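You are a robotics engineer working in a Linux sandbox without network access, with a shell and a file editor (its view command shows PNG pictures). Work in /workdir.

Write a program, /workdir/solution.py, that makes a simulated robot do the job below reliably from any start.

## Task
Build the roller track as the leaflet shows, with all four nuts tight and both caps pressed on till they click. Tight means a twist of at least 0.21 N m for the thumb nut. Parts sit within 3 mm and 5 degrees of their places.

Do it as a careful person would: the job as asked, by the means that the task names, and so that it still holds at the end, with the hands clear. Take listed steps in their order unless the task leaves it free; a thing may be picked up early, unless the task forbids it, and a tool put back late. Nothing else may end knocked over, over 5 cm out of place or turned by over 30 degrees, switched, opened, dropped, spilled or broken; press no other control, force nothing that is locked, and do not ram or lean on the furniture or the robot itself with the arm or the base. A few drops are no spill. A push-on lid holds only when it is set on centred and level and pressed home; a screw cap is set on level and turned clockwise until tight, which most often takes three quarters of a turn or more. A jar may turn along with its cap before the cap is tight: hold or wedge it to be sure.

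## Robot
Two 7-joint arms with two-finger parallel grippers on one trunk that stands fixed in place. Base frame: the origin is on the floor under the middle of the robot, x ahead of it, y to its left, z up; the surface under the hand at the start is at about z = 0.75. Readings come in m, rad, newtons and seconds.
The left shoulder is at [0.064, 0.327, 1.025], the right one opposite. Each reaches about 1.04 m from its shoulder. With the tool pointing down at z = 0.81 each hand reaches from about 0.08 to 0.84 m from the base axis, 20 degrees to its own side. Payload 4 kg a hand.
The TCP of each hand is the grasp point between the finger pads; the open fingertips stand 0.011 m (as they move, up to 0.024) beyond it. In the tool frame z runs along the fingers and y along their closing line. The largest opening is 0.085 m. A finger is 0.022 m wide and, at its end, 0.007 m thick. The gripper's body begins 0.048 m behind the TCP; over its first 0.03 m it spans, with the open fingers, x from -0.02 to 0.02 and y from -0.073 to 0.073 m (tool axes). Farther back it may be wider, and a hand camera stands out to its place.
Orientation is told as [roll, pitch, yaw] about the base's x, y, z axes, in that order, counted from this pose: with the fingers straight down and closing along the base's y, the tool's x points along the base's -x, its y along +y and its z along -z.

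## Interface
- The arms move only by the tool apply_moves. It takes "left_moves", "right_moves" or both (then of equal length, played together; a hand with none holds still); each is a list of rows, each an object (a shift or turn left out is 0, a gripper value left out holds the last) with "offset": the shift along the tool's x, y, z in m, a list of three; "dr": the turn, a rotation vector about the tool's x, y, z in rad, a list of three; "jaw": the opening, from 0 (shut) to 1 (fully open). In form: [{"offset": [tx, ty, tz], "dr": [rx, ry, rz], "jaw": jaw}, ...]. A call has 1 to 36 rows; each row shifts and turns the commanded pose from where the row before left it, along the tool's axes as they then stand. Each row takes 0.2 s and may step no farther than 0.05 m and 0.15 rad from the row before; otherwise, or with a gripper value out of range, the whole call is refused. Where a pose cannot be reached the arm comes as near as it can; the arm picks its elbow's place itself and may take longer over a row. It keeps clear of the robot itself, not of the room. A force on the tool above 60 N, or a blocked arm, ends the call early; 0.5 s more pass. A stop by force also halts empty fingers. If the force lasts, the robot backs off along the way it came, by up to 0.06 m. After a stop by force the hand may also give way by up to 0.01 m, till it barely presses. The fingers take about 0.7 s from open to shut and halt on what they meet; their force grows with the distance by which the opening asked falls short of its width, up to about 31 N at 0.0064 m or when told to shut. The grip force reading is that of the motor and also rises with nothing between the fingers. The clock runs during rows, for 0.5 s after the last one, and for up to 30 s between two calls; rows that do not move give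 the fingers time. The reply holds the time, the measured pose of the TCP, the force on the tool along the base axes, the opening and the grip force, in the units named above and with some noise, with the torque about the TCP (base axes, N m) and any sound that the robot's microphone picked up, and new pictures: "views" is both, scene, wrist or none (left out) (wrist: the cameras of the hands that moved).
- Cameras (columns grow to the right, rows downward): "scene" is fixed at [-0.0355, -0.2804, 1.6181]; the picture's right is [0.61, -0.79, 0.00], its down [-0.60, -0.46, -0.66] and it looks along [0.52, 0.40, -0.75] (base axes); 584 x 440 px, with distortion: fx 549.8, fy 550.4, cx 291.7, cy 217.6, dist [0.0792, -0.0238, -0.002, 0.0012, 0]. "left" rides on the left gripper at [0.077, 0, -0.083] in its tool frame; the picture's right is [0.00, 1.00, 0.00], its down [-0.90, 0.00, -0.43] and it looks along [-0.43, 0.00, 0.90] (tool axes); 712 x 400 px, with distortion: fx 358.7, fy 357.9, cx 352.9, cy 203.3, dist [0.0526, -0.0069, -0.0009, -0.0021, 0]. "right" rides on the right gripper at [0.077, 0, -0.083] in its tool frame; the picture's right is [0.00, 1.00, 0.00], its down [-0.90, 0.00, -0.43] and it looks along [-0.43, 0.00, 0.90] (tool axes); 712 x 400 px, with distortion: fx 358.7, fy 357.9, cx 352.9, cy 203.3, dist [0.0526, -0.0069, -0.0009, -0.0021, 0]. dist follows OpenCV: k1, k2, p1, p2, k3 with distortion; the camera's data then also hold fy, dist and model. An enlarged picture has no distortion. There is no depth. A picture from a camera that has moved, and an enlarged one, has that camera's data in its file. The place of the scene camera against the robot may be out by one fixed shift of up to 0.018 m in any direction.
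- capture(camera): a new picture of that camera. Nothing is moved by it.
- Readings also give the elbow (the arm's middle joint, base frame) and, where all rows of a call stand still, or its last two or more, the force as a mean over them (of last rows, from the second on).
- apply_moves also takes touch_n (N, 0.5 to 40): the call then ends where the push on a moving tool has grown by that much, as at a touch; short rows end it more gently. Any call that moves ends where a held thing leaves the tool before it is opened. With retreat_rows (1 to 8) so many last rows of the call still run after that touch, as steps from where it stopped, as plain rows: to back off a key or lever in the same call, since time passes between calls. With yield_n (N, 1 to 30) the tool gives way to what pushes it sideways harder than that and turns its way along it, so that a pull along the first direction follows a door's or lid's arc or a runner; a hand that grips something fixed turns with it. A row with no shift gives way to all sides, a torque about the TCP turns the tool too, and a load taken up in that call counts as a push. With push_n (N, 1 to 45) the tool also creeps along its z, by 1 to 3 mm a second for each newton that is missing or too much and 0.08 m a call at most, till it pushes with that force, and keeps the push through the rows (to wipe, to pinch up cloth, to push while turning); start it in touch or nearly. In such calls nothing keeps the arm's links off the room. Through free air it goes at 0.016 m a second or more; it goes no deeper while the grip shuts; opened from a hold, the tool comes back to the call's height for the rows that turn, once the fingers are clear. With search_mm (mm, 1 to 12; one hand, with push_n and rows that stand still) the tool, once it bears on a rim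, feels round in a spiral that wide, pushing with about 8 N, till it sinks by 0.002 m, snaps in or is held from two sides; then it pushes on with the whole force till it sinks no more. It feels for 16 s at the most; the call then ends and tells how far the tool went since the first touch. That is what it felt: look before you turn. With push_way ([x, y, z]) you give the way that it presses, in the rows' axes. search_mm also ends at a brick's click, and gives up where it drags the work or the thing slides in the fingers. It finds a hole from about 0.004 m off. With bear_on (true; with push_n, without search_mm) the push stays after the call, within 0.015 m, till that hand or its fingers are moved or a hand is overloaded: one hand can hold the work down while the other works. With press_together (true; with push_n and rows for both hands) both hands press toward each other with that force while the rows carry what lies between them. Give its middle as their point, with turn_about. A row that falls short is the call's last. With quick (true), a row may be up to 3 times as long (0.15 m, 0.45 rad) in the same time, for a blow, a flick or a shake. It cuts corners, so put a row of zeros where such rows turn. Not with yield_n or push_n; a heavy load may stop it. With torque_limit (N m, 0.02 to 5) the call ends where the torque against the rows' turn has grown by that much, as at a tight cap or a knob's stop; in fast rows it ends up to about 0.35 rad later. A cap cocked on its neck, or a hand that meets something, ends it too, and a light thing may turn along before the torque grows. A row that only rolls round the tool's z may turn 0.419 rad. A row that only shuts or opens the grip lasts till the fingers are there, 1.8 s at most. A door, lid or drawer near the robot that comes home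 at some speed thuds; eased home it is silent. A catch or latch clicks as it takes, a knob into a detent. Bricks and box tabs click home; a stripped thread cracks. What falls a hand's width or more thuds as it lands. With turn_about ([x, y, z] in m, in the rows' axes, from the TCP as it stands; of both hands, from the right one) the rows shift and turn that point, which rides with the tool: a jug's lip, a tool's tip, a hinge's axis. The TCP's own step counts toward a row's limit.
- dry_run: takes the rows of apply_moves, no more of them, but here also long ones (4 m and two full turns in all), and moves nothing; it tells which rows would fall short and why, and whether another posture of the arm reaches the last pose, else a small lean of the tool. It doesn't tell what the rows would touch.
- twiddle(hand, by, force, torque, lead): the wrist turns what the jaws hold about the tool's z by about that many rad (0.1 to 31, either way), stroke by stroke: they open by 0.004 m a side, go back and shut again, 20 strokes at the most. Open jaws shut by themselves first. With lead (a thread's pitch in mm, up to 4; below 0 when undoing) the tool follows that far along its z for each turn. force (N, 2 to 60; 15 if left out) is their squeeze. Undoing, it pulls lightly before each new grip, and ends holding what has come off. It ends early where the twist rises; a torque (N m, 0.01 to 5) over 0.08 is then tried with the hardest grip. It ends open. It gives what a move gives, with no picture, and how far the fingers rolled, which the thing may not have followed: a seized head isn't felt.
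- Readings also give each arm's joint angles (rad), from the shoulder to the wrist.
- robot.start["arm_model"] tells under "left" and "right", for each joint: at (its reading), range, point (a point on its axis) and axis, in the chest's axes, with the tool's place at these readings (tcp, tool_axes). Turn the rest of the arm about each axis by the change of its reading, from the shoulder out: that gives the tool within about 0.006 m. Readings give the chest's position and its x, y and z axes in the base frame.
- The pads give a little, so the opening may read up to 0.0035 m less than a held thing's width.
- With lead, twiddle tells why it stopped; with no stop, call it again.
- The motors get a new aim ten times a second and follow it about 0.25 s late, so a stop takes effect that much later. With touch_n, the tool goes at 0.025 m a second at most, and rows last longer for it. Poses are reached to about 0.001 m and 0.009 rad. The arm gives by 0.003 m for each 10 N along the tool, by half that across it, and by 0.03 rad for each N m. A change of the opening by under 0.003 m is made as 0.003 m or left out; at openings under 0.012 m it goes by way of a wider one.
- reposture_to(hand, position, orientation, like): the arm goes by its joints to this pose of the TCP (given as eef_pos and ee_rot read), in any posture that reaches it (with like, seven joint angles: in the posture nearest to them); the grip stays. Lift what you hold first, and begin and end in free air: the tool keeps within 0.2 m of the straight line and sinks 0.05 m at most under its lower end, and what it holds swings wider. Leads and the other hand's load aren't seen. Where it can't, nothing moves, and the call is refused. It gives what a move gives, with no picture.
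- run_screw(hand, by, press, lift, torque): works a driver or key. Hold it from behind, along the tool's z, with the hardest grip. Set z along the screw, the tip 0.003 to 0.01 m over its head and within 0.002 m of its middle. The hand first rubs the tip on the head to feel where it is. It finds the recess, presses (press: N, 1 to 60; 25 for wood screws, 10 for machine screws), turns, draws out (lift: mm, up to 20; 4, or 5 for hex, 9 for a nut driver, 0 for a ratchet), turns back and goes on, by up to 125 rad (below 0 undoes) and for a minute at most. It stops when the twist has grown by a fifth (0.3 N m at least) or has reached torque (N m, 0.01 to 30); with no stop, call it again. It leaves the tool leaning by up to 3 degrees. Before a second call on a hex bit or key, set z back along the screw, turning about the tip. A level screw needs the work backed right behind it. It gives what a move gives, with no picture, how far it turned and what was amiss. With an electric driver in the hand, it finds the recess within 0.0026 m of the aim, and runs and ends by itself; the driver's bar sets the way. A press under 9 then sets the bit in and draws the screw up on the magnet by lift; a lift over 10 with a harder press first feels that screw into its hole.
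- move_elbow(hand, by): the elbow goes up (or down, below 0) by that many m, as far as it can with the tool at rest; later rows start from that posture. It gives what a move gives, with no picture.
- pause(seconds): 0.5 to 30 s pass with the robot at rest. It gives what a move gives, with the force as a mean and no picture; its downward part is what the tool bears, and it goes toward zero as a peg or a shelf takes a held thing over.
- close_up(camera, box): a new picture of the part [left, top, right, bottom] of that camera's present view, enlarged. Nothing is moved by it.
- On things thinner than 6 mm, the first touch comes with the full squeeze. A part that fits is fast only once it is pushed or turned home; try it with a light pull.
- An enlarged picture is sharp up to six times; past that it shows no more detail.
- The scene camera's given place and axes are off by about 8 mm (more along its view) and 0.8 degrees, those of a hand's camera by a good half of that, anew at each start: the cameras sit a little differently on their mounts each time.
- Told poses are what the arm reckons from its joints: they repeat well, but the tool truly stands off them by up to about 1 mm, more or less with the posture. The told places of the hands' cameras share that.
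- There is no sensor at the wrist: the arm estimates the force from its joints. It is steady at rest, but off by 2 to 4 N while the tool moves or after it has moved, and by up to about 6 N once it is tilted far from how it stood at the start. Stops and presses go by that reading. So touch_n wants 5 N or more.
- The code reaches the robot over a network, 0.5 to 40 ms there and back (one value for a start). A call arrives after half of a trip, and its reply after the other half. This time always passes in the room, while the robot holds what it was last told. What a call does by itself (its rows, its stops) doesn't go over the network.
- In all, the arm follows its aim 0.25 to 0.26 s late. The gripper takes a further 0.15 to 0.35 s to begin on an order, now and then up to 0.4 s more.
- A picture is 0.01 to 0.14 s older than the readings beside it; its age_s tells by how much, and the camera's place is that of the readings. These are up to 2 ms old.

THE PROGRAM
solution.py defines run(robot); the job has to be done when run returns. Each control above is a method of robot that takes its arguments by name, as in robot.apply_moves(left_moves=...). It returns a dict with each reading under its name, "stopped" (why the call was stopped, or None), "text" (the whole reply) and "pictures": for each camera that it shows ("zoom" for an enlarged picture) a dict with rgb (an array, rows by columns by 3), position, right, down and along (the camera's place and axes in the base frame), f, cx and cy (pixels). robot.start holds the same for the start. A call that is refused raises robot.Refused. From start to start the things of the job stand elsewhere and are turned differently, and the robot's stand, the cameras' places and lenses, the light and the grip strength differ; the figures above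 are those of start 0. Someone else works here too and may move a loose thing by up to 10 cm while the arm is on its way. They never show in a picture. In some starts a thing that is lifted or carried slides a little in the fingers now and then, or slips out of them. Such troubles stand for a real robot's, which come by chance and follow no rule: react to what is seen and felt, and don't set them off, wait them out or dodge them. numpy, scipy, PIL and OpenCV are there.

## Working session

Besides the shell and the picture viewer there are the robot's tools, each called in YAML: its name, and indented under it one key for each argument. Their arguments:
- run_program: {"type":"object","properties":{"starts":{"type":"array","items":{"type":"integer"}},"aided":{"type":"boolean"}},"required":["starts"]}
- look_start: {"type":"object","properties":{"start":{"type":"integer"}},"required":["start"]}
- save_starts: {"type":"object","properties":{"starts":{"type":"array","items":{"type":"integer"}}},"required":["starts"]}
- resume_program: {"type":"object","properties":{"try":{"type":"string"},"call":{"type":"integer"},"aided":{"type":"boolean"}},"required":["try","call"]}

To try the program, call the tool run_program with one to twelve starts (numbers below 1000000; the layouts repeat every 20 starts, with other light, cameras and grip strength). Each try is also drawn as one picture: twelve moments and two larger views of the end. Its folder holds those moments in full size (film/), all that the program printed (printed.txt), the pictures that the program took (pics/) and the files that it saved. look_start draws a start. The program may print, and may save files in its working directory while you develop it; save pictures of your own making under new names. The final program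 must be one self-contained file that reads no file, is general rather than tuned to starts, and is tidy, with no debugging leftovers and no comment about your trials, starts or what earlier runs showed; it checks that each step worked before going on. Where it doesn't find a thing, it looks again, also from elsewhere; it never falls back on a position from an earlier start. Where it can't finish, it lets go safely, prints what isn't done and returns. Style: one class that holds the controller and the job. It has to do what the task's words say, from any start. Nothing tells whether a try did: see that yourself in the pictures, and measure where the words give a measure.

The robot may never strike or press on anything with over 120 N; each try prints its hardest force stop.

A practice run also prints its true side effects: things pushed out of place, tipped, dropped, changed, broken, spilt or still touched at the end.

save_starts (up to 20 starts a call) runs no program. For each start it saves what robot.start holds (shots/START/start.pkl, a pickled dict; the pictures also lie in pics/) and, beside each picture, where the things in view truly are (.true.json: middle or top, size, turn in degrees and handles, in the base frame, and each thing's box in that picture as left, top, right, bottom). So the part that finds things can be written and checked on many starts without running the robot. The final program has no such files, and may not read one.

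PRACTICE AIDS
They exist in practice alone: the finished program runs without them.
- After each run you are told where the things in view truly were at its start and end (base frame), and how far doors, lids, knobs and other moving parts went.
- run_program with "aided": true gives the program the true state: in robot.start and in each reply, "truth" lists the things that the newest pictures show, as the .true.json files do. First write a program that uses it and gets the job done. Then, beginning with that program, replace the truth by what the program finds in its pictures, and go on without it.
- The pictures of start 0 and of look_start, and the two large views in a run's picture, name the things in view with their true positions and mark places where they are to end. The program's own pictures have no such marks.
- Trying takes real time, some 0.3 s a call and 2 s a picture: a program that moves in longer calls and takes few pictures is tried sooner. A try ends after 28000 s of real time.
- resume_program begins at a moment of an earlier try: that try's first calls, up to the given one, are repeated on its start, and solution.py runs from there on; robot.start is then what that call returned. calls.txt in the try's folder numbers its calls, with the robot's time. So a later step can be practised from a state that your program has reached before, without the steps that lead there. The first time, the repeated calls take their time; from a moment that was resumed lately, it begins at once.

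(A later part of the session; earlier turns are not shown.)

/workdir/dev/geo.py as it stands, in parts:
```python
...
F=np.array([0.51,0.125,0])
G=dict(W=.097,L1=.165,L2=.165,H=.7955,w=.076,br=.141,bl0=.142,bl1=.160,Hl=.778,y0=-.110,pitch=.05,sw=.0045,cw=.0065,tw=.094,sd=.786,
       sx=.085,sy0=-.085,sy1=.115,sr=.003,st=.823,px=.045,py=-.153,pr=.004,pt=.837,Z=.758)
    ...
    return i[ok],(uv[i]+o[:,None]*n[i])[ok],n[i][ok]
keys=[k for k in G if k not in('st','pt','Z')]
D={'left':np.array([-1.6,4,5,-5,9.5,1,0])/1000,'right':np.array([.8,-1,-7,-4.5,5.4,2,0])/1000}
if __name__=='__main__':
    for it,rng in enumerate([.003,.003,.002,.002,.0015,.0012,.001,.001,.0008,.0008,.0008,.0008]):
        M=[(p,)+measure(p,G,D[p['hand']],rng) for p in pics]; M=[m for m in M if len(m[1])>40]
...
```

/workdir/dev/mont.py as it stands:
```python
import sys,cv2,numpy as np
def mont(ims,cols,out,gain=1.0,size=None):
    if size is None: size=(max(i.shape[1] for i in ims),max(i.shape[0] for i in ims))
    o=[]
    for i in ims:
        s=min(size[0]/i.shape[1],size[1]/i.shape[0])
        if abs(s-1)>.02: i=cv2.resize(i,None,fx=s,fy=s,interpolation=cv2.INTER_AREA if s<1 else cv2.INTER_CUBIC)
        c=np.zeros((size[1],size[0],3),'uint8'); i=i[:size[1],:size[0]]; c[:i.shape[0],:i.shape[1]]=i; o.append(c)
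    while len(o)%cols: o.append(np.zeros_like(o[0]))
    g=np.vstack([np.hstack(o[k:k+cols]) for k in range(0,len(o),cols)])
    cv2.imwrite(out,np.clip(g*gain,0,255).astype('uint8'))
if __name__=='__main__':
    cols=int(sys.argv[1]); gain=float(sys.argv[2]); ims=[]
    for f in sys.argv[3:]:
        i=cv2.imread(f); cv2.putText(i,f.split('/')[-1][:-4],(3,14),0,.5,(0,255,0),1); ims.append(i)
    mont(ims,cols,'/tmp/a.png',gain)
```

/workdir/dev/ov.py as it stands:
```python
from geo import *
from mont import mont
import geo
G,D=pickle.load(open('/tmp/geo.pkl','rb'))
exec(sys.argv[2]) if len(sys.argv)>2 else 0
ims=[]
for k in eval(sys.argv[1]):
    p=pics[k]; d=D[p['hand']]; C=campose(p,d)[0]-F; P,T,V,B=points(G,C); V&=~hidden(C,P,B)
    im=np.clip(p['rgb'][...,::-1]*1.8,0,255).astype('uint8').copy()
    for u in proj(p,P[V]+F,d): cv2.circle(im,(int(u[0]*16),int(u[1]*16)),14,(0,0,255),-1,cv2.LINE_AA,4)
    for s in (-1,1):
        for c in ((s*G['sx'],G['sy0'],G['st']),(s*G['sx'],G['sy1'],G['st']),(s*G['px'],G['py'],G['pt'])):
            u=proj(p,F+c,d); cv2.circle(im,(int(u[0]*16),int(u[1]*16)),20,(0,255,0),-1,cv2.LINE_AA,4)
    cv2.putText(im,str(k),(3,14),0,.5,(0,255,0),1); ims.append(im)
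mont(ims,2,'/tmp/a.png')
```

View /tmp/a.png

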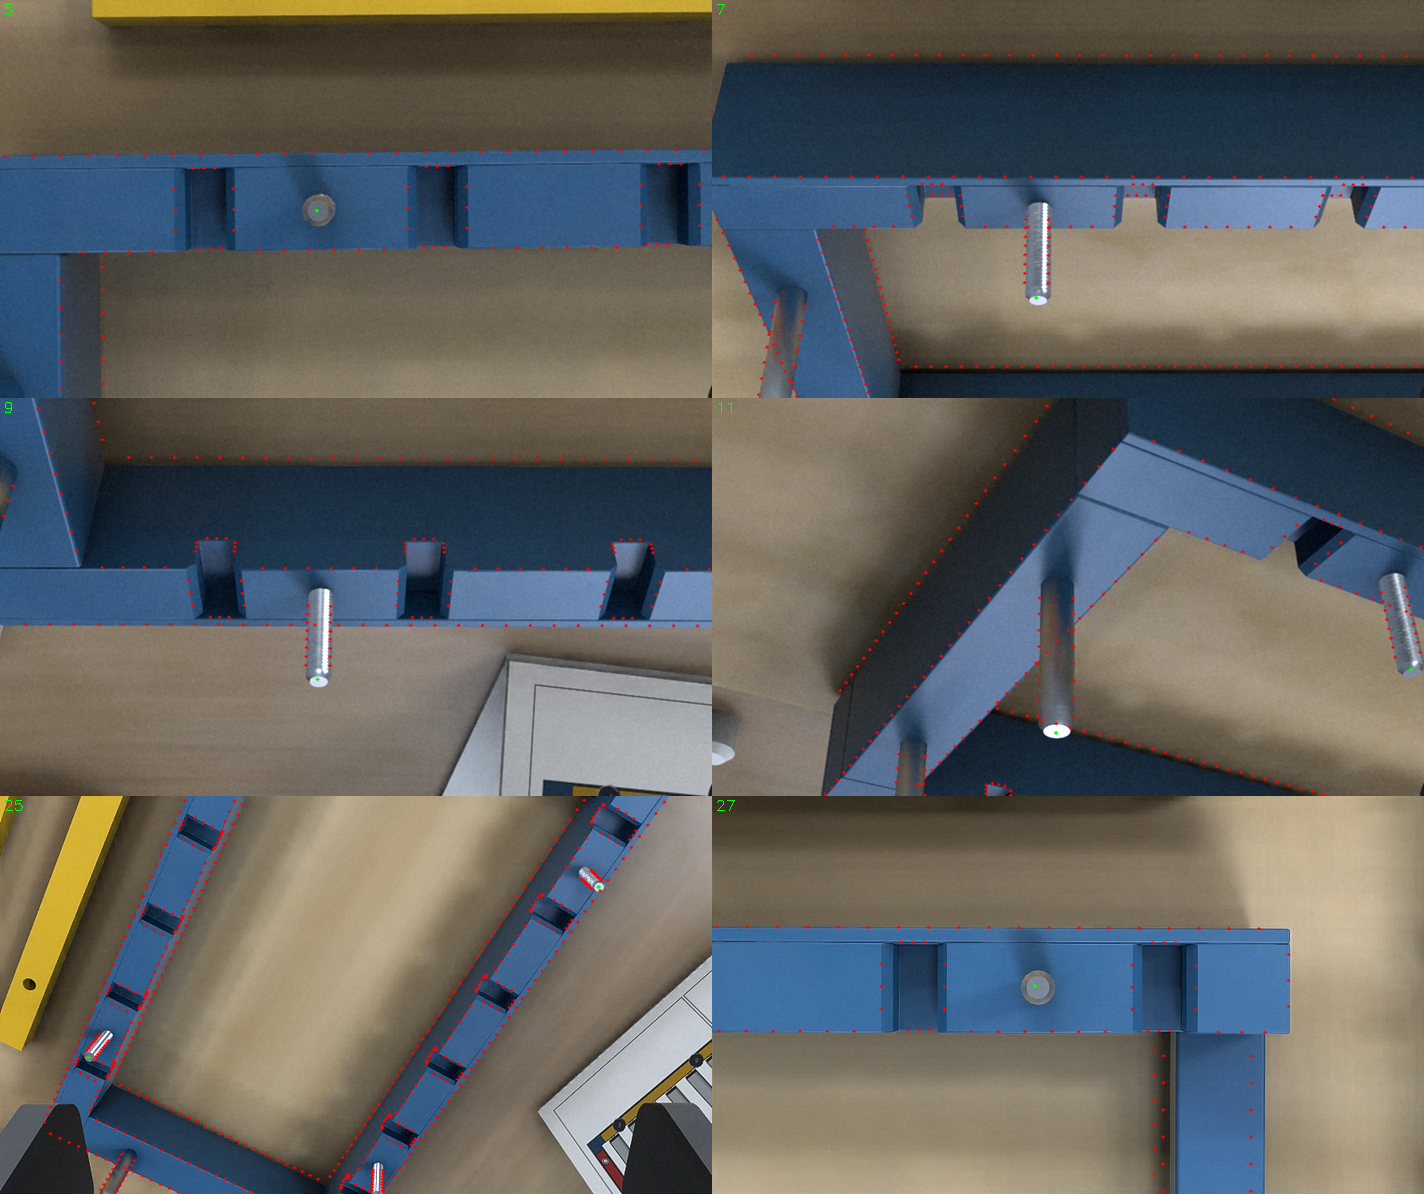

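```bash
cd /workdir/dev; sed -i "s/keys=\[k for k in G if k not in('st','pt','Z')\]/keys=[k for k in G if k not in('st','pt')]/; s/H=.7955/H=.797/; s/Z=.758)/Z=.761)/; s/bl0=.142,bl1=.160,Hl=.778/bl0=.1445,bl1=.1625,Hl=.779/; s/sd=.786/sd=.787/; s/\[.8,-1,-7,/[.8,-1,-10,/; s/\[.003,.003,.002,.002,/[.002,.002,.002,.002,/" geo.py; python3 geo.py | tail -4; python3 ov.py "[7,11,25,27]"
```

```text
10 0.19 13410 [ -1.8   4.1   5.1  -6.1  10.    0.5   3.1   0.7  -0.5 -10.4  -4.6   5.7   2.3  -0.6]
11 0.19 13409 [ -1.8   4.1   5.1  -6.1   9.9   0.5   3.1   0.7  -0.5 -10.4  -4.6   5.7   2.3  -0.6]
{'W': 96.88, 'L1': 165.35, 'L2': 164.35, 'H': 797.68, 'w': 76.02, 'br': 141.86, 'bl0': 144.6, 'bl1': 164.17, 'Hl': 773.37, 'y0': -110.82, 'pitch': 50.03, 'sw': 4.58, 'cw': 6.31, 'tw': 93.92, 'sd': 788.06, 'sx': 85.12, 'sy0': -85.84, 'sy1': 114.09, 'sr': 2.75, 'st': 823.0, 'px': 44.93, 'py': -153.65, 'pr': 3.95, 'pt': 837.0, 'Z': 760.83}
[('r', 0.33), ('rz', 0.19), ('r', 0.3), ('rz', 0.18), ('r', 0.16), ('rz', 0.17), ('r', 0.2), ('rz', 0.22), ('r', 0.16), ('rz', 0.27), ('r', 0.17), ('rz', 0.19), ('r', 0.17), ('r', 0.16), ('r', 0.15), ('rz', 0.19), ('l', 0.18), ('lz', 0.31), ('l', 0.42), ('lz', 0.14), ('l', 0.17), ('lz', 0.25), ('l', 0.14), ('lz', 0.22), ('l', 0.08), ('l', 0.17), ('l', 0.13), ('r', 0.22), ('r', 0.13), ('r', 0.12), ('r', 0.17), ('r', 0.12), ('r', 0.18), ('r', 0.14), ('r', 0.17), ('r', 0.36), ('l', 0.15), ('l', 0.12), ('l', 0.12)]
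```

View /tmp/a.png

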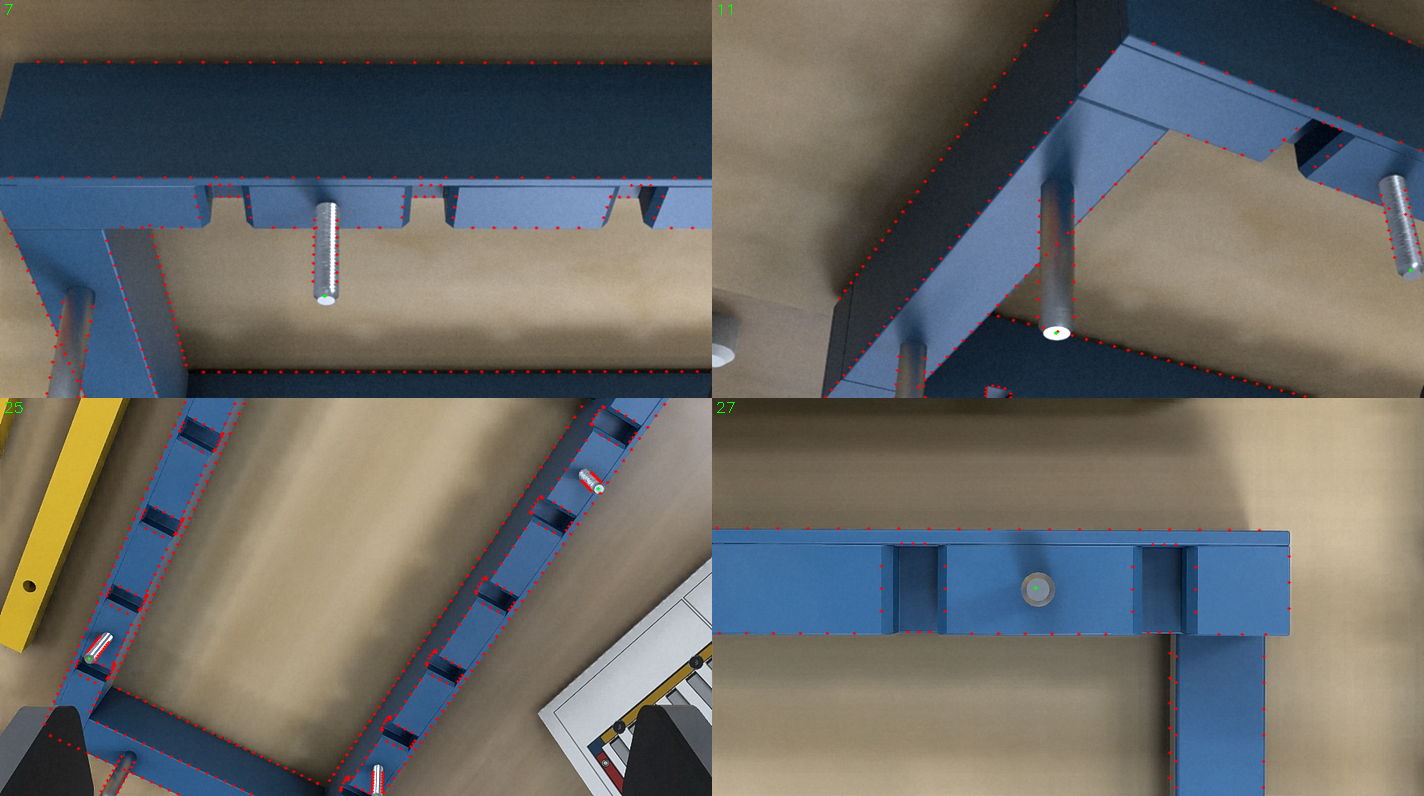

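```bash
cd /workdir
cat > dev/core.py <<'E'
import numpy as np, cv2, pickle, time
from scipy.spatial.transform import Rotation as Rot
np.set_printoptions(precision=4, suppress=True, linewidth=200)
R0 = np.diag([-1., 1., -1.]); UP = np.array([0, 0, 1.])
SIDE = {'left': 1, 'right': -1}
def rot(v): return Rot.from_rotvec(v).as_matrix()
def unit(v): return v / np.linalg.norm(v)
def wrap(a): return (a + np.pi) % (2 * np.pi) - np.pi
def tool(yaw, lean=(0, 0)):
    return rot([-lean[1], lean[0], 0]) @ rot([0, 0, yaw]) @ R0
def split(R):
    ax = np.cross(UP, -R[:, 2]); s = np.linalg.norm(ax)
    v = ax / max(s, 1e-9) * np.arctan2(s, -R[2, 2])
    F = rot(-v) @ R @ R0
    return np.arctan2(F[1, 0], F[0, 0]), np.array([v[1], -v[0]])
class B:
    def __init__(s, robot):
        s.r = robot; s.last = robot.start; s.log = []; s.n = 0
        s.truth = robot.start.get('truth')
    def call(s, name, **k):
        t = time.time(); s.n += 1
        r = getattr(s.r, name)(**k)
        if 'left_eef_pos' in r: s.last = r
        if r.get('truth'): s.truth = r['truth']
        if r.get('pictures'):
            s.log.append({**{a: b for a, b in s.last.items() if a not in ('pictures', 'arm_model')}, 'truth': r.get('truth'), 'pictures': r['pictures'], 'call': name, 'args': k})
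        s.dt = time.time() - t
        return r
    def pose(s, h):
        return np.array(s.last[h + '_eef_pos']), Rot.from_euler('xyz', s.last[h + '_ee_rot']).as_matrix() @ R0
    def azim(s, h, p, R):
        w = p - 0.3095 * R[:, 2]
        return np.arctan2(w[1] - 0.33 * SIDE[h], w[0] - 0.06)
    def yaw(s, h):
        p, R = s.pose(h); y, lean = split(R)
        g = s.azim(h, p, R) + SIDE[h] * (np.pi - s.last[h + '_joint angles'][6])
        return g + wrap(y - g), lean
    def rows(s, h, p1, y1, l1, step, jaw=None):
        p, R = s.pose(h); y, l = s.yaw(h)
        n = max(1, int(np.ceil(max(np.linalg.norm(p1 - p) / step, (abs(y1 - y) + np.linalg.norm(l1 - l)) / 0.14))))
        out = []
        for i in range(1, n + 1):
            Rn = tool(y + (y1 - y) * i / n, l + (l1 - l) * i / n)
            row = {'offset': (R.T @ (p1 - p) / n).tolist(), 'dr': Rot.from_matrix(R.T @ Rn).as_rotvec().tolist()}
            if jaw is not None: row['jaw'] = jaw / 0.085
            out.append(row); R = Rn
        return out
    def go(s, h, p1, yaw=None, lean=None, step=0.04, jaw=None, show=True, still=0, **k):
        y, l = s.yaw(h)
        if yaw is not None: y, l = yaw, np.zeros(2)
        if lean is not None: l = np.array(lean, float)
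        p1 = np.array(p1, float)
        rows = s.rows(h, p1, y, l, step, jaw) + [{}] * still
        while rows:
            r = s.call('apply_moves', **{h + '_moves': rows[:36]}, **k); rows = rows[36:]
            if r['stopped']: break
        if show: s.show(h, p1, tool(y, l), r)
        return r
    def show(s, h, p1=None, R1=None, r=None):
        p, R = s.pose(h); L = s.last
        e = '' if p1 is None else f'e{np.round((p - p1) * 1000, 1)}{np.round(Rot.from_matrix(R @ R1.T).as_rotvec() * 1000).astype(int)}'
        print(f"#{s.n} t{L['time']} {h[0]} {p} {e} F{L[h + '_force']} Mz{L[h + '_moment'][2]} w{L[h + '_width']} g{L[h + '_grasp_force']} q7 {L[h + '_joint angles'][6]} {s.extra(r)}")
    def extra(s, r):
        if r is None: return ''
        return ' | '.join(l for l in r['text'].split('\n') if not l.startswith(('left_', 'right_', 'time', 'chest')) and 'joints allow' not in l) + (' STOP ' + str(r['stopped']) if r['stopped'] else '')
    def jaw(s, h, w, show=True):
        r = s.call('apply_moves', **{h + '_moves': [{'jaw': float(np.clip(w / 0.085, 0, 1))}]})
        if show: s.show(h, r=r)
        return r
    def pic(s, h): return s.call('capture', camera=h)['pictures'][h]
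    def zoom(s, h, box): return s.call('close_up', camera=h, box=[int(b) for b in box])['pictures']['zoom']
    def save(s, name='log.pkl'): pickle.dump(s.log, open(name, 'wb'))
    def things(s, name): return [t for t in s.truth if t['name'] == name]
    def home(s, h):
        k = SIDE[h]
        r = s.call('reposture_to', hand=h, position=[0.38, 0.36 * k, 1.03], orientation=[0, 0, 1.0 * k], like=[-0.8, 0.5, -1.3, 1.8, 0.5, 1.4, 1.8])
        s.show(h, r=r); print(s.last[h + '_joint angles'], s.last[h + '_elbow'])
E
cat > dev/e3.py <<'E'
def run(robot):
    b = B(robot); H = np.pi / 2
    f = np.array(b.things('track frame')[0]['centre']); f[2] = 0
    rollers = sorted(t['centre'] for t in b.things('steel roller')); rails = sorted(t['centre'] for t in b.things('guide rail'))
    b.home('left'); b.home('right')
    h = 'left'
    for k, c in enumerate(rollers):
        c = np.array(c); sh = k in (0, 5)
        b.go(h, c + [0, 0, 0.09], H, jaw=0.04, show=False)
        b.go(h, c + [0, 0, 0.012], H, step=0.02, show=sh)
        b.jaw(h, 0, sh)
        b.go(h, c + [0, 0, 0.12], H, step=0.03, show=sh, still=3)
        t = f + [0, -0.110 + 0.05 * k, 0.792 + 0.012]
        b.go(h, t + [0, 0, 0.08], 0.0 if k < 3 else np.pi, show=False); y = 0.0 if k < 3 else np.pi
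        b.go(h, t + [0, 0, 0.016], y, step=0.02, show=sh)
        if sh:
            for i in range(3): b.go(h, t + [0, 0, 0.016], y)
            b.pic(h)
        b.go(h, t + [0, 0, -0.003], y, step=0.004, touch_n=6)
        b.jaw(h, 0.036, False)
        b.go(h, t + [0, 0, 0.09], y, show=False)
        if sh: b.pic(h); print([t['centre'] for t in b.things('steel roller')])
    for c, X in zip(rails[::-1], (0.085, -0.085)):
        c = np.array(c)
        b.go(h, c + [0, 0, 0.11], H, jaw=0.036, show=False); b.pic(h)
        b.go(h, [c[0], c[1], 0.7845], H, step=0.02); b.go(h, [c[0], c[1], 0.7845], H)
        b.jaw(h, 0)
        b.go(h, c + [0, 0, 0.12], H, step=0.03, still=3); b.pic(h)
        t = f + [X, 0.015, 0.7845 + 0.04]
        b.go(h, t + [0, 0, 0.06], H, show=False)
        b.go(h, t + [0, 0, 0.031], H, step=0.02); b.go(h, t + [0, 0, 0.031], H); b.pic(h); print(b.things('guide rail'))
        b.go(h, t + [0, 0, -0.003], H, step=0.004, touch_n=8)
        b.jaw(h, 0.032)
        b.go(h, t + [0, 0, 0.09], H, show=False); b.pic(h); print(b.things('guide rail'))
    b.go(h, [0.38, 0.40, 1.03], 1.0)
    b.save()
E
cat dev/core.py dev/e3.py > solution.py
```

```text
(no output)
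```

run_program:
  starts: [0]
  aided: true

```text
start 0: the program ran to its end; ended at 151 s after 97 calls; force stops 0; side effects: none; picture: runs/006_start0/film.png
truly, at the start (base frame, m): track frame middle [0.51, 0.125, 0.797], turned -90.0 degrees; steel roller middle [0.32, 0.425, 0.774], turned 0.0 degrees; steel roller middle [0.374, 0.425, 0.774], turned 0.0 degrees; steel roller middle [0.428, 0.425, 0.774], turned 0.0 degrees; steel roller middle [0.482, 0.425, 0.774], turned 0.0 degrees; steel roller middle [0.536, 0.425, 0.774], turned 0.0 degrees; steel roller middle [0.59, 0.425, 0.774], turned 0.0 degrees; guide rail middle [0.37, 0.13, 0.765], turned -90.0 degrees; guide rail middle [0.318, 0.13, 0.765], turned -90.0 degrees; end stop middle [0.378, -0.102, 0.773], turned -101.0 degrees; thumb nut middle [0.363, -0.17, 0.766], turned 109.0 degrees; thumb nut middle [0.626, -0.27, 0.762], turned -45.0 degrees; peg cap middle [0.657, -0.069, 0.758], turned 140.0 degrees; thumb nut middle [0.579, -0.155, 0.766], turned 29.0 degrees; thumb nut middle [0.506, -0.291, 0.758], turned 33.0 degrees; peg cap middle [0.551, -0.252, 0.766], turned 159.0 degrees
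truly, at the end (base frame, m): track frame middle [0.51, 0.125, 0.797], turned -90.0 degrees; steel roller middle [0.51, 0.015, 0.792], turned -90.0 degrees; steel roller middle [0.508, 0.065, 0.792], turned -90.0 degrees; steel roller middle [0.509, 0.115, 0.792], turned -90.0 degrees; steel roller middle [0.512, 0.165, 0.792], turned 90.0 degrees; steel roller middle [0.509, 0.215, 0.792], turned 90.0 degrees; steel roller middle [0.512, 0.265, 0.792], turned 90.0 degrees; guide rail middle [0.595, 0.139, 0.805], turned -90.0 degrees; guide rail middle [0.425, 0.139, 0.809], turned -90.0 degrees; end stop middle [0.378, -0.102, 0.773], turned -101.0 degrees; thumb nut middle [0.363, -0.17, 0.766], turned 109.0 degrees; thumb nut middle [0.626, -0.27, 0.762], turned -45.0 degrees; peg cap middle [0.657, -0.069, 0.758], turned 140.0 degrees; thumb nut middle [0.579, -0.155, 0.766], turned 29.0 degrees; thumb nut middle [0.506, -0.291, 0.758], turned 33.0 degrees; peg cap middle [0.551, -0.252, 0.766], turned 159.0 degrees
: [0.829, 0.843]}, {'name': 'guide rail', 'centre': [0.318, 0.13, 0.765], 'size': [0.29, 0.019, 0.014], 'yaw': -90.0, 'tilt': 0, 'foot_top_z': [0.758, 0.772]}]
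#78 t131.2 l [0.5953 0.1399 0.8245] e[ 0.3 -0.1  3. ][-2  0  3] F[-1.9, 0.4, 5.0] Mz-0.12 w0.0187 g30.8 q7 0.857 
#79 t132.7 l [0.5952 0.1399 0.8244]  F[-0.7, -0.6, 0.6] Mz-0.07 w0.0319 g0.0 q7 0.859 
[{'name': 'guide rail', 'centre': [0.595, 0.139, 0.805], 'size': [0.29, 0.019, 0.014], 'yaw': -90.0, 'tilt': 0, 'foot_top_z': [0.798, 0.812]}, {'name': 'guide rail', 'centre': [0.318, 0.13, 0.765], 'size': [0.29, 0.019, 0.014], 'yaw': -90.0, 'tilt': 0, 'foot_top_z': [0.758, 0.772]}]
#84 t137.6 l [0.3168 0.1296 0.784 ] e[-1.2 -0.4 -0.5][ 3  4 -4] F[-0.2, -1.1, 0.8] Mz-0.02 w0.036 g0.0 q7 0.276 
#85 t138.3 l [0.3191 0.13   0.784 ] e[ 1.1  0.  -0.5][3 3 5] F[-1.1, -0.8, 0.1] Mz-0.01 w0.036 g0.0 q7 0.276 
#86 t139.6 l [0.319 0.13  0.785]  F[-1.2, 0.8, 1.1] Mz-0.04 w0.0187 g30.9 q7 0.274 
#87 t141.6 l [0.3176 0.1297 0.8848] e[-0.4 -0.3 -0.2][ 3  0 -4] F[0.0, -0.2, -1.9] Mz0.25 w0.0187 g30.8 q7 0.52 
#90 t143.6 l [0.4246 0.1402 0.856 ] e[-0.4  0.2  0.5][ 2  2 -6] F[-0.2, 0.0, -0.3] Mz0.08 w0.0187 g31.0 q7 0.641 
#91 t144.3 l [0.4247 0.1396 0.8554] e[-0.3 -0.4 -0.1][2 2 3] F[-0.2, -0.5, 0.5] Mz0.12 w0.0187 g30.7 q7 0.632 
[{'name': 'guide rail', 'centre': [0.595, 0.139, 0.805], 'size': [0.29, 0.019, 0.014], 'yaw': -90.0, 'tilt': 0, 'foot_top_z': [0.798, 0.812]}, {'name': 'guide rail', 'centre': [0.425, 0.139, 0.835], 'size': [0.29, 0.019, 0.014], 'yaw': -90.0, 'tilt': 0, 'foot_top_z': [0.828, 0.843]}]
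#93 t146.7 l [0.4252 0.1397 0.8299] e[ 0.2 -0.3  8.4][-11  -2   2] F[-0.2, 0.7, -0.1] Mz0.03 w0.0192 g30.9 q7 0.606 stopped in row 9 (left hand): the force on the tool changed by as much as was asked; the commanded pose now lies on the row's line, as far along as the tool got STOP stopped in row 9 (left hand): the force on the tool changed by as much as was asked; the commanded pose now lies on the row's line, as far along as the tool got
#94 t147.8 l [0.4253 0.1396 0.8301]  F[-0.6, -0.2, 1.0] Mz0.11 w0.0319 g0.1 q7 0.595 
[{'name': 'guide rail', 'centre': [0.595, 0.139, 0.805], 'size': [0.29, 0.019, 0.014], 'yaw': -90.0, 'tilt': 0, 'foot_top_z': [0.798, 0.812]}, {'name': 'guide rail', 'centre': [0.425, 0.139, 0.809], 'size': [0.29, 0.019, 0.014], 'yaw': -90.0, 'tilt': 7, 'foot_top_z': [0.798, 0.82]}]
#97 t151.1 l [0.381  0.4005 1.0295] e[ 1.   0.5 -0.5][-6 -4 -5] F[-0.6, 0.1, 0.3] Mz0.27 w0.0319 g0.0 q7 2.213
```

```bash
cd /workdir; grep -v "name" runs/006_start0/printed.txt | cut -c1-170 | head -42; P=runs/006_start0/pics; ls $P/*.png | tr '\n' ' ' | sed 's#runs/006_start0/pics/##g'; python3 dev/mont.py 2 1.5 $(ls $P/*left.png | sed -n '2p;4p;7p;8p;12p;13p')
```

```text
#1 t8.8 l [0.38   0.3602 1.0299]  F[-1.0, 0.2, 0.9] Mz0.09 w0.0852 g0.0 q7 2.084 
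[-1.019, 0.154, -1.037, 1.827, 0.138, 1.239, 2.084] [0.0839, 0.3852, 1.441]
#2 t12.8 r [ 0.3796 -0.3599  1.0295]  F[-0.5, 0.6, 1.0] Mz-0.08 w0.0852 g0.0 q7 2.086 
[-1.026, 0.15, -1.04, 1.833, 0.134, 1.232, 2.086] [0.0819, -0.3831, 1.4421]
#4 t15.8 l [0.3204 0.4248 0.7864] e[ 0.4 -0.2  0.4][ 4  0 -5] F[-0.9, -1.0, 0.7] Mz0.0 w0.0403 g0.1 q7 1.243 
#5 t17.1 l [0.3202 0.4247 0.7865]  F[-0.5, -2.0, 1.4] Mz0.1 w0.0245 g30.8 q7 1.243 
#6 t19.0 l [0.3198 0.4253 0.894 ] e[-0.2  0.3  0. ][ 0 -5  1] F[-0.1, -1.1, -2.3] Mz0.01 w0.0245 g30.8 q7 1.628 
#8 t24.0 l [0.51   0.0147 0.8194] e[ 0.  -0.3 -0.6][ 2  4 -7] F[-0.1, -0.3, -2.4] Mz-0.2 w0.0245 g30.3 q7 1.969 
#9 t25.5 l [0.5099 0.0154 0.8199] e[-0.1  0.4 -0.1][2 4 4] F[-0.4, 0.1, -1.3] Mz-0.21 w0.0245 g31.4 q7 1.962 
#10 t26.3 l [0.5099 0.0146 0.8202] e[-0.1 -0.4  0.2][  1 -10   4] F[1.0, -0.6, -1.7] Mz0.04 w0.0245 g31.2 q7 1.936 
#11 t27.0 l [0.5099 0.0145 0.8195] e[-0.1 -0.5 -0.5][ 2  5 -5] F[0.1, -0.4, -1.6] Mz-0.14 w0.0245 g30.5 q7 1.957 
#13 t28.8 l [0.51   0.0148 0.8049] e[ 0.  -0.2  3.9][-5 -2  3] F[-0.8, -0.2, -2.0] Mz0.06 w0.0245 g30.5 q7 1.934 stopped in row 5 (left hand): the force on the tool chang
[[0.51, 0.015, 0.792], [0.374, 0.425, 0.774], [0.428, 0.425, 0.774], [0.482, 0.425, 0.774], [0.536, 0.425, 0.774], [0.59, 0.425, 0.774]]
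#23 t46.1 l [0.5097 0.0651 0.8044] e[-0.3  0.1  3.4][ 2 -2  0] F[-0.9, -0.5, 0.3] Mz0.1 w0.0245 g30.5 q7 1.963 stopped in row 6 (left hand): the force on the tool changed
#32 t64.0 l [0.5098 0.1154 0.8049] e[-0.2  0.4  3.9][-4  0  0] F[-2.0, -1.5, 0.7] Mz-0.08 w0.0245 g30.9 q7 2.012 stopped in row 5 (left hand): the force on the tool chang
#41 t80.4 l [0.5107 0.165  0.8039] e[ 0.7 -0.   2.9][-3  5 -4] F[-0.4, -0.8, -1.9] Mz0.1 w0.0245 g30.7 q7 -0.524 stopped in row 5 (left hand): the force on the tool chang
#50 t96.6 l [0.5099 0.215  0.8042] e[-0.1 -0.   3.2][0 2 0] F[0.3, -0.3, 0.0] Mz0.07 w0.0245 g30.2 q7 -0.438 stopped in row 5 (left hand): the force on the tool changed b
#54 t103.1 l [0.5895 0.4249 0.7849] e[-0.5 -0.1 -1.1][0 0 3] F[-0.2, -0.7, 0.5] Mz0.01 w0.0401 g0.1 q7 1.319 
#55 t104.6 l [0.5893 0.4259 0.7862]  F[1.0, 0.9, 0.2] Mz0.17 w0.0245 g31.1 q7 1.316 
#56 t106.5 l [0.5902 0.4252 0.8935] e[ 0.2  0.2 -0.5][0 2 0] F[0.4, -0.9, -1.4] Mz0.16 w0.0245 g30.7 q7 1.398 
#58 t110.9 l [0.5101 0.2654 0.8204] e[0.1 0.4 0.4][ 0 -2 -4] F[-1.3, -1.0, -1.2] Mz-0.01 w0.0245 g31.3 q7 -0.318 
#59 t111.6 l [0.5104 0.2651 0.8205] e[0.4 0.1 0.5][ 0 -2  6] F[-0.8, -0.6, -1.2] Mz0.11 w0.0245 g31.0 q7 -0.325 
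#60 t112.3 l [0.5097 0.2646 0.8192] e[-0.3 -0.4 -0.8][ 0 -2 -4] F[-0.6, 0.8, -1.3] Mz-0.13 w0.0245 g31.1 q7 -0.321 
#61 t113.0 l [0.5101 0.2652 0.8201] e[0.1 0.2 0.1][0 0 6] F[-0.1, 0.4, -1.5] Mz-0.08 w0.0245 g30.6 q7 -0.325 
#63 t114.8 l [0.5103 0.2648 0.8045] e[ 0.3 -0.2  3.5][ 0  3 -4] F[-0.8, 0.0, 2.4] Mz-0.04 w0.0245 g30.6 q7 -0.325 stopped in row 5 (left hand): the force on the tool chan
[[0.51, 0.015, 0.792], [0.508, 0.065, 0.792], [0.509, 0.115, 0.792], [0.512, 0.165, 0.792], [0.509, 0.215, 0.792], [0.512, 0.265, 0.792]]
#69 t121.5 l [0.3706 0.1299 0.7843] e[ 0.6 -0.1 -0.2][-2  2  0] F[-0.3, -0.9, -0.4] Mz-0.14 w0.036 g0.1 q7 0.401 
#70 t122.2 l [0.3709 0.13   0.7843] e[ 0.9  0.  -0.2][-2  2  1] F[-0.4, -0.7, -0.2] Mz-0.12 w0.036 g0.0 q7 0.401 
#71 t123.6 l [0.3706 0.131  0.7846]  F[-0.4, -0.7, 1.1] Mz-0.02 w0.0192 g30.6 q7 0.401 
#72 t125.5 l [0.369  0.1294 0.8851] e[-1.  -0.6  0.1][-2  2  1] F[-0.4, -1.0, -1.3] Mz0.05 w0.0192 g30.7 q7 0.585 
#75 t128.1 l [0.5944 0.1407 0.8554] e[-0.6  0.7 -0.1][ 3 -3  1] F[-1.0, -0.5, 0.0] Mz-0.02 w0.0192 g31.0 q7 0.881 
#76 t128.8 l [0.5956 0.1396 0.8555] e[ 0.6 -0.4  0. ][-2  3 -7] F[-1.1, -1.0, -1.6] Mz-0.03 w0.0192 g31.0 q7 0.897 
#78 t131.2 l [0.5953 0.1399 0.8245] e[ 0.3 -0.1  3. ][-2  0  3] F[-1.9, 0.4, 5.0] Mz-0.12 w0.0187 g30.8 q7 0.857 
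#79 t132.7 l [0.5952 0.1399 0.8244]  F[-0.7, -0.6, 0.6] Mz-0.07 w0.0319 g0.0 q7 0.859 
#84 t137.6 l [0.3168 0.1296 0.784 ] e[-1.2 -0.4 -0.5][ 3  4 -4] F[-0.2, -1.1, 0.8] Mz-0.02 w0.036 g0.0 q7 0.276 
#85 t138.3 l [0.3191 0.13   0.784 ] e[ 1.1  0.  -0.5][3 3 5] F[-1.1, -0.8, 0.1] Mz-0.01 w0.036 g0.0 q7 0.276 
#86 t139.6 l [0.319 0.13  0.785]  F[-1.2, 0.8, 1.1] Mz-0.04 w0.0187 g30.9 q7 0.274 
#87 t141.6 l [0.3176 0.1297 0.8848] e[-0.4 -0.3 -0.2][ 3  0 -4] F[0.0, -0.2, -1.9] Mz0.25 w0.0187 g30.8 q7 0.52 
#90 t143.6 l [0.4246 0.1402 0.856 ] e[-0.4  0.2  0.5][ 2  2 -6] F[-0.2, 0.0, -0.3] Mz0.08 w0.0187 g31.0 q7 0.641 
#91 t144.3 l [0.4247 0.1396 0.8554] e[-0.3 -0.4 -0.1][2 2 3] F[-0.2, -0.5, 0.5] Mz0.12 w0.0187 g30.7 q7 0.632 
#93 t146.7 l [0.4252 0.1397 0.8299] e[ 0.2 -0.3  8.4][-11  -2   2] F[-0.2, 0.7, -0.1] Mz0.03 w0.0192 g30.9 q7 0.606 stopped in row 9 (left hand): the force on the tool ch
#94 t147.8 l [0.4253 0.1396 0.8301]  F[-0.6, -0.2, 1.0] Mz0.11 w0.0319 g0.1 q7 0.595 
000_left.png 000_right.png 000_scene.png 015_left.png 020_left.png 080_left.png 085_left.png 087_left.png 093_left.png 097_left.png 102_left.png 104_left.png 110_left.png 114_left.png 119_left.png 
```

View /tmp/a.png

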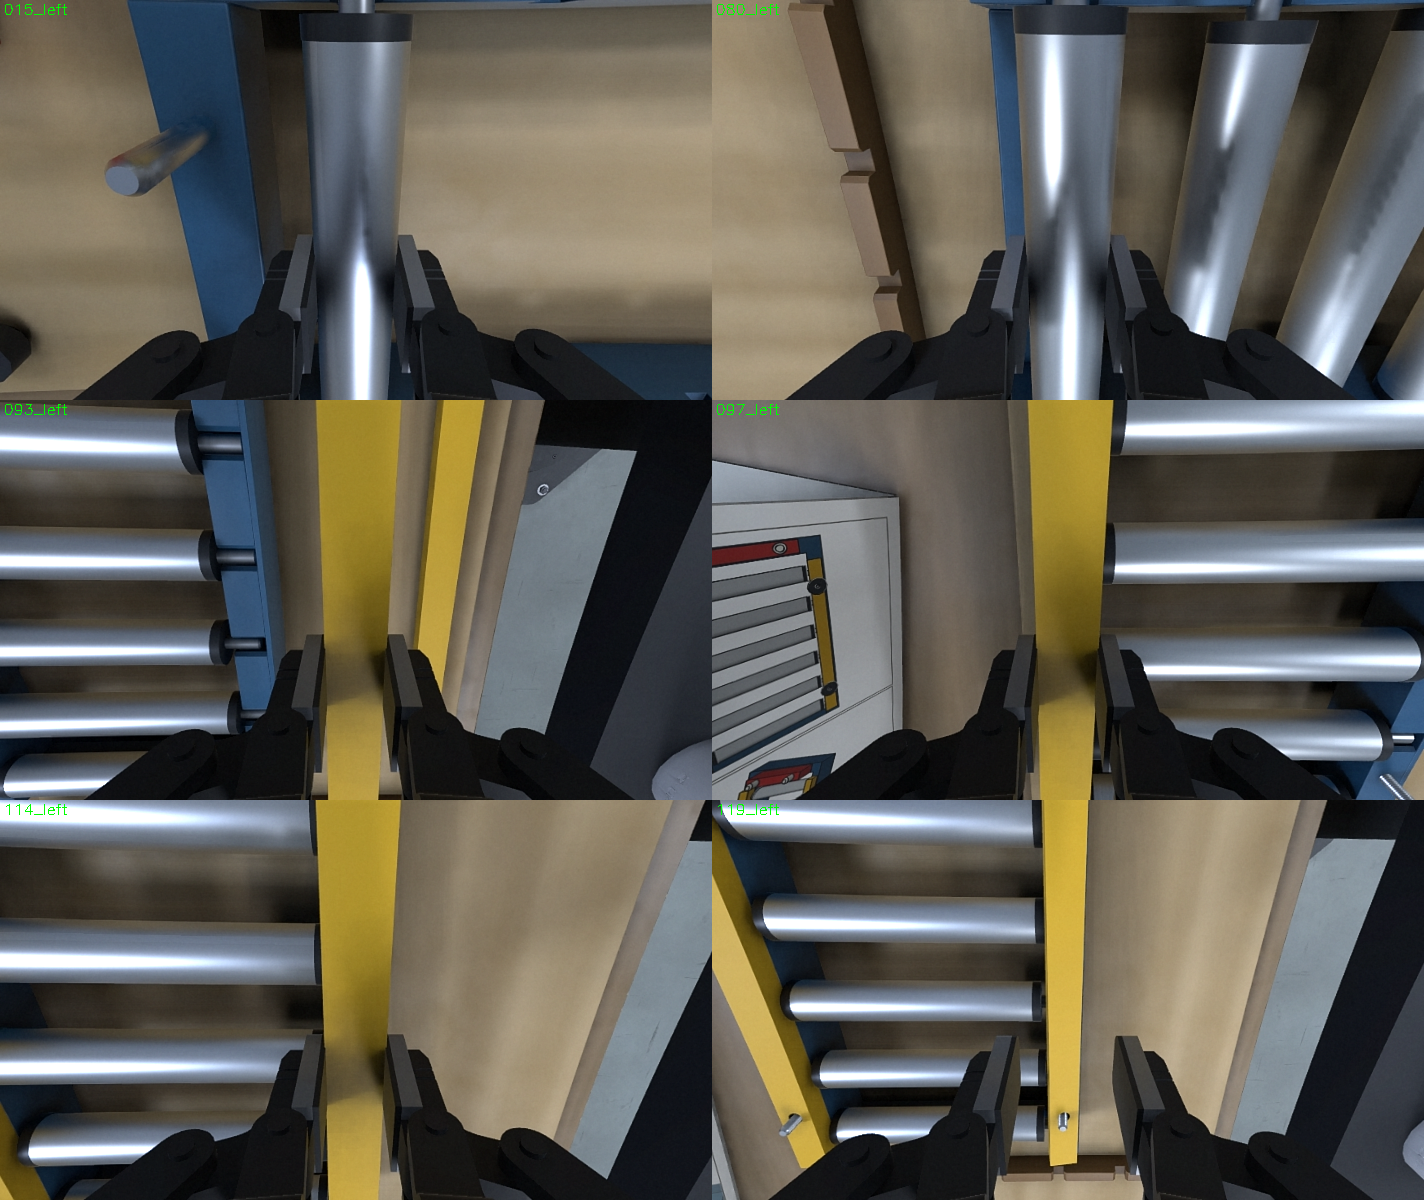

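```bash
cd /workdir; tail -2 runs/006_start0/calls.txt; cat > dev/e4.py <<'E'
def run(robot):
    b = B(robot); H = np.pi / 2; h = 'right'
    f = np.array([0.51, 0.125, 0]); c = np.array([0.579, -0.155, 0.766]); y = np.radians(29 - 90)
    b.go(h, c + [0, 0, 0.10], y, jaw=0.045); b.pic(h)
    p0 = b.pose(h)[0]
    def rel(tag):
        print(tag, np.round((b.pose(h)[0] - p0) * 1000, 1), np.round(np.array(b.last[h + '_ee_rot']) * 1000 - [0, 0, y * 1000]), b.last['time'])
    for i in range(2): b.call('pause', seconds=1); rel('pause')
    for i in range(8): b.call('apply_moves', right_moves=[{'offset': [0.00025, 0, 0]}]); rel('+x')
    for i in range(8): b.call('apply_moves', right_moves=[{'offset': [-0.00025, 0, 0]}]); rel('-x')
    for d in ([.03, 0, 0], [0, .03, 0], [0, 0, .03], [-.03, 0, 0], [0, -.03, 0], [0, 0, -.03], [0, 0, -.03]):
        b.call('apply_moves', right_moves=[{'offset': d}, {'offset': list(-np.array(d))}]); rel('there and back')
        b.call('pause', seconds=1); rel('   pause')
    for i in range(6): b.call('apply_moves', right_moves=[{'dr': [0, 0, 0.002]}]); rel('+rz')
    b.go(h, [c[0], c[1], 0.785], y, step=0.02)
    b.jaw(h, 0); b.pic(h)
    b.go(h, c + [0, 0, 0.12], y, step=0.03); b.pic(h); print(b.things('thumb nut'))
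    t = f + [0.085, -0.085, 0.824 + 0.027]
    b.go(h, t + [0, 0, 0.03], -0.5); b.go(h, t + [0, 0, 0.004], -0.5, step=0.01); b.pic(h); b.zoom(h, [235, 130, 471, 330]); print(b.things('thumb nut'))
    r = b.call('apply_moves', right_moves=[{}] * 6, push_n=8, search_mm=3); b.show(h, r=r); b.pic(h); print(b.things('thumb nut'))
    for i in range(5):
        r = b.call('twiddle', hand=h, by=20, lead=1.0, torque=0.3); b.show(h, r=r); print(b.dt); b.pic(h); print([t for t in b.things('thumb nut') if t['centre'][2] > 0.8])
    b.save()
E
cat dev/core.py dev/e4.py > solution.py
```

```text
96 148.9 s capture
97 151.1 s apply_moves
```

resume_program:
  try: "006_start0"
  call: 120
  aided: true

```text
refused: call: 1 to 97 in that try
```

resume_program:
  try: "006_start0"
  call: 97
  aided: true

```text
start 0: the program ran to its end; ended at 404 s after 61 calls; force stops 0; side effects: none; picture: runs/007_start0/film.png
truly, at the start (base frame, m): track frame middle [0.51, 0.125, 0.797], turned -90.0 degrees; steel roller middle [0.32, 0.425, 0.774], turned 0.0 degrees; steel roller middle [0.374, 0.425, 0.774], turned 0.0 degrees; steel roller middle [0.428, 0.425, 0.774], turned 0.0 degrees; steel roller middle [0.482, 0.425, 0.774], turned 0.0 degrees; steel roller middle [0.536, 0.425, 0.774], turned 0.0 degrees; steel roller middle [0.59, 0.425, 0.774], turned 0.0 degrees; guide rail middle [0.37, 0.13, 0.765], turned -90.0 degrees; guide rail middle [0.318, 0.13, 0.765], turned -90.0 degrees; end stop middle [0.378, -0.102, 0.773], turned -101.0 degrees; thumb nut middle [0.363, -0.17, 0.766], turned 109.0 degrees; thumb nut middle [0.626, -0.27, 0.762], turned -45.0 degrees; peg cap middle [0.657, -0.069, 0.758], turned 140.0 degrees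; thumb nut middle [0.579, -0.155, 0.766], turned 29.0 degrees; thumb nut middle [0.506, -0.291, 0.758], turned 33.0 degrees; peg cap middle [0.551, -0.252, 0.766], turned 159.0 degrees
truly, at the end (base frame, m): track frame middle [0.51, 0.125, 0.797], turned -90.0 degrees; steel roller middle [0.51, 0.015, 0.792], turned -90.0 degrees; steel roller middle [0.508, 0.065, 0.792], turned -90.0 degrees; steel roller middle [0.509, 0.115, 0.792], turned -90.0 degrees; steel roller middle [0.512, 0.165, 0.792], turned 90.0 degrees; steel roller middle [0.51, 0.215, 0.792], turned 90.0 degrees; steel roller middle [0.512, 0.265, 0.792], turned 90.0 degrees; guide rail middle [0.595, 0.139, 0.805], turned -90.0 degrees; guide rail middle [0.425, 0.139, 0.809], turned -90.0 degrees; end stop middle [0.378, -0.102, 0.773], turned -101.0 degrees; thumb nut middle [0.626, -0.27, 0.762], turned -44.0 degrees; peg cap middle [0.657, -0.069, 0.758], turned 140.0 degrees; thumb nut middle [0.595, 0.04, 0.82], turned 36.0 degrees; thumb nut middle [0.506, -0.291, 0.758], turned 33.0 degrees; peg cap middle [0.551, -0.252, 0.766], turned 159.0 degrees; track board middle [0.455, 0.13, 0.763], turned -90.0 degrees
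he commanded pose is now the measured one STOP stopped in row 6 (right hand): it sank and bears again, or is held from two sides; the commanded pose is now the measured one
[{'name': 'thumb nut', 'centre': [0.363, -0.17, 0.766], 'size': [0.028, 0.027, 0.016], 'yaw': 109.0, 'tilt': 0, 'foot_top_z': [0.758, 0.774]}, {'name': 'thumb nut', 'centre': [0.626, -0.27, 0.762], 'size': [0.028, 0.027, 0.016], 'yaw': -45.0, 'tilt': 48, 'foot_top_z': [0.744, 0.78]}, {'name': 'thumb nut', 'centre': [0.595, 0.04, 0.826], 'size': [0.028, 0.027, 0.016], 'yaw': 61.0, 'tilt': 0, 'foot_top_z': [0.818, 0.834]}, {'name': 'thumb nut', 'centre': [0.506, -0.291, 0.758], 'size': [0.028, 0.027, 0.016], 'yaw': 33.0, 'tilt': 0, 'foot_top_z': [0.75, 0.766]}]
#52 t268.0 r [0.5946 0.0393 0.8431]  F[0.1, 1.1, 1.9] Mz-0.09 w0.042 g0.0 q7 -2.676 fingers rolled: 17.453 | strokes: 6
122.09416365623474
[{'name': 'thumb nut', 'centre': [0.595, 0.04, 0.823], 'size': [0.028, 0.027, 0.016], 'yaw': 141.0, 'tilt': 0, 'foot_top_z': [0.815, 0.831]}]
#54 t327.6 r [0.5955 0.0399 0.8417]  F[-1.8, -0.7, 0.8] Mz-0.11 w0.042 g0.0 q7 -2.822 fingers rolled: 12.741 | strokes: 5
111.47400951385498
[{'name': 'thumb nut', 'centre': [0.595, 0.04, 0.821], 'size': [0.028, 0.027, 0.016], 'yaw': 131.0, 'tilt': 0, 'foot_top_z': [0.813, 0.829]}]
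#56 t379.9 r [0.5951 0.0395 0.8422]  F[-1.4, 0.7, -0.6] Mz-0.05 w0.0425 g0.0 q7 -0.574 fingers rolled: 7.522 | strokes: 5 | stopped: the twist at the wrist rose to the torque asked for STOP the twist at the wrist rose to the torque asked for
92.58045315742493
[{'name': 'thumb nut', 'centre': [0.595, 0.04, 0.82], 'size': [0.028, 0.027, 0.016], 'yaw': 43.0, 'tilt': 0, 'foot_top_z': [0.812, 0.828]}]
#58 t391.8 r [0.5949 0.0395 0.8422]  F[-1.1, 0.4, 2.0] Mz-0.05 w0.0413 g0.0 q7 -0.691 fingers rolled: 0.017 | strokes: 2 | stopped: the twist at the wrist rose to the torque asked for STOP the twist at the wrist rose to the torque asked for
20.910849809646606
[{'name': 'thumb nut', 'centre': [0.595, 0.04, 0.82], 'size': [0.028, 0.027, 0.016], 'yaw': 36.0, 'tilt': 0, 'foot_top_z': [0.812, 0.828]}]
#60 t404.0 r [0.5946 0.0395 0.8424]  F[-1.6, 0.1, 0.7] Mz0.02 w0.0413 g0.1 q7 -0.696 fingers rolled: 0.0 | strokes: 2 | stopped: the twist at the wrist rose to the torque asked for STOP the twist at the wrist rose to the torque asked for
20.276196718215942
[{'name': 'thumb nut', 'centre': [0.595, 0.04, 0.82], 'size': [0.028, 0.027, 0.016], 'yaw': 36.0, 'tilt': 0, 'foot_top_z': [0.812, 0.828]}]
```

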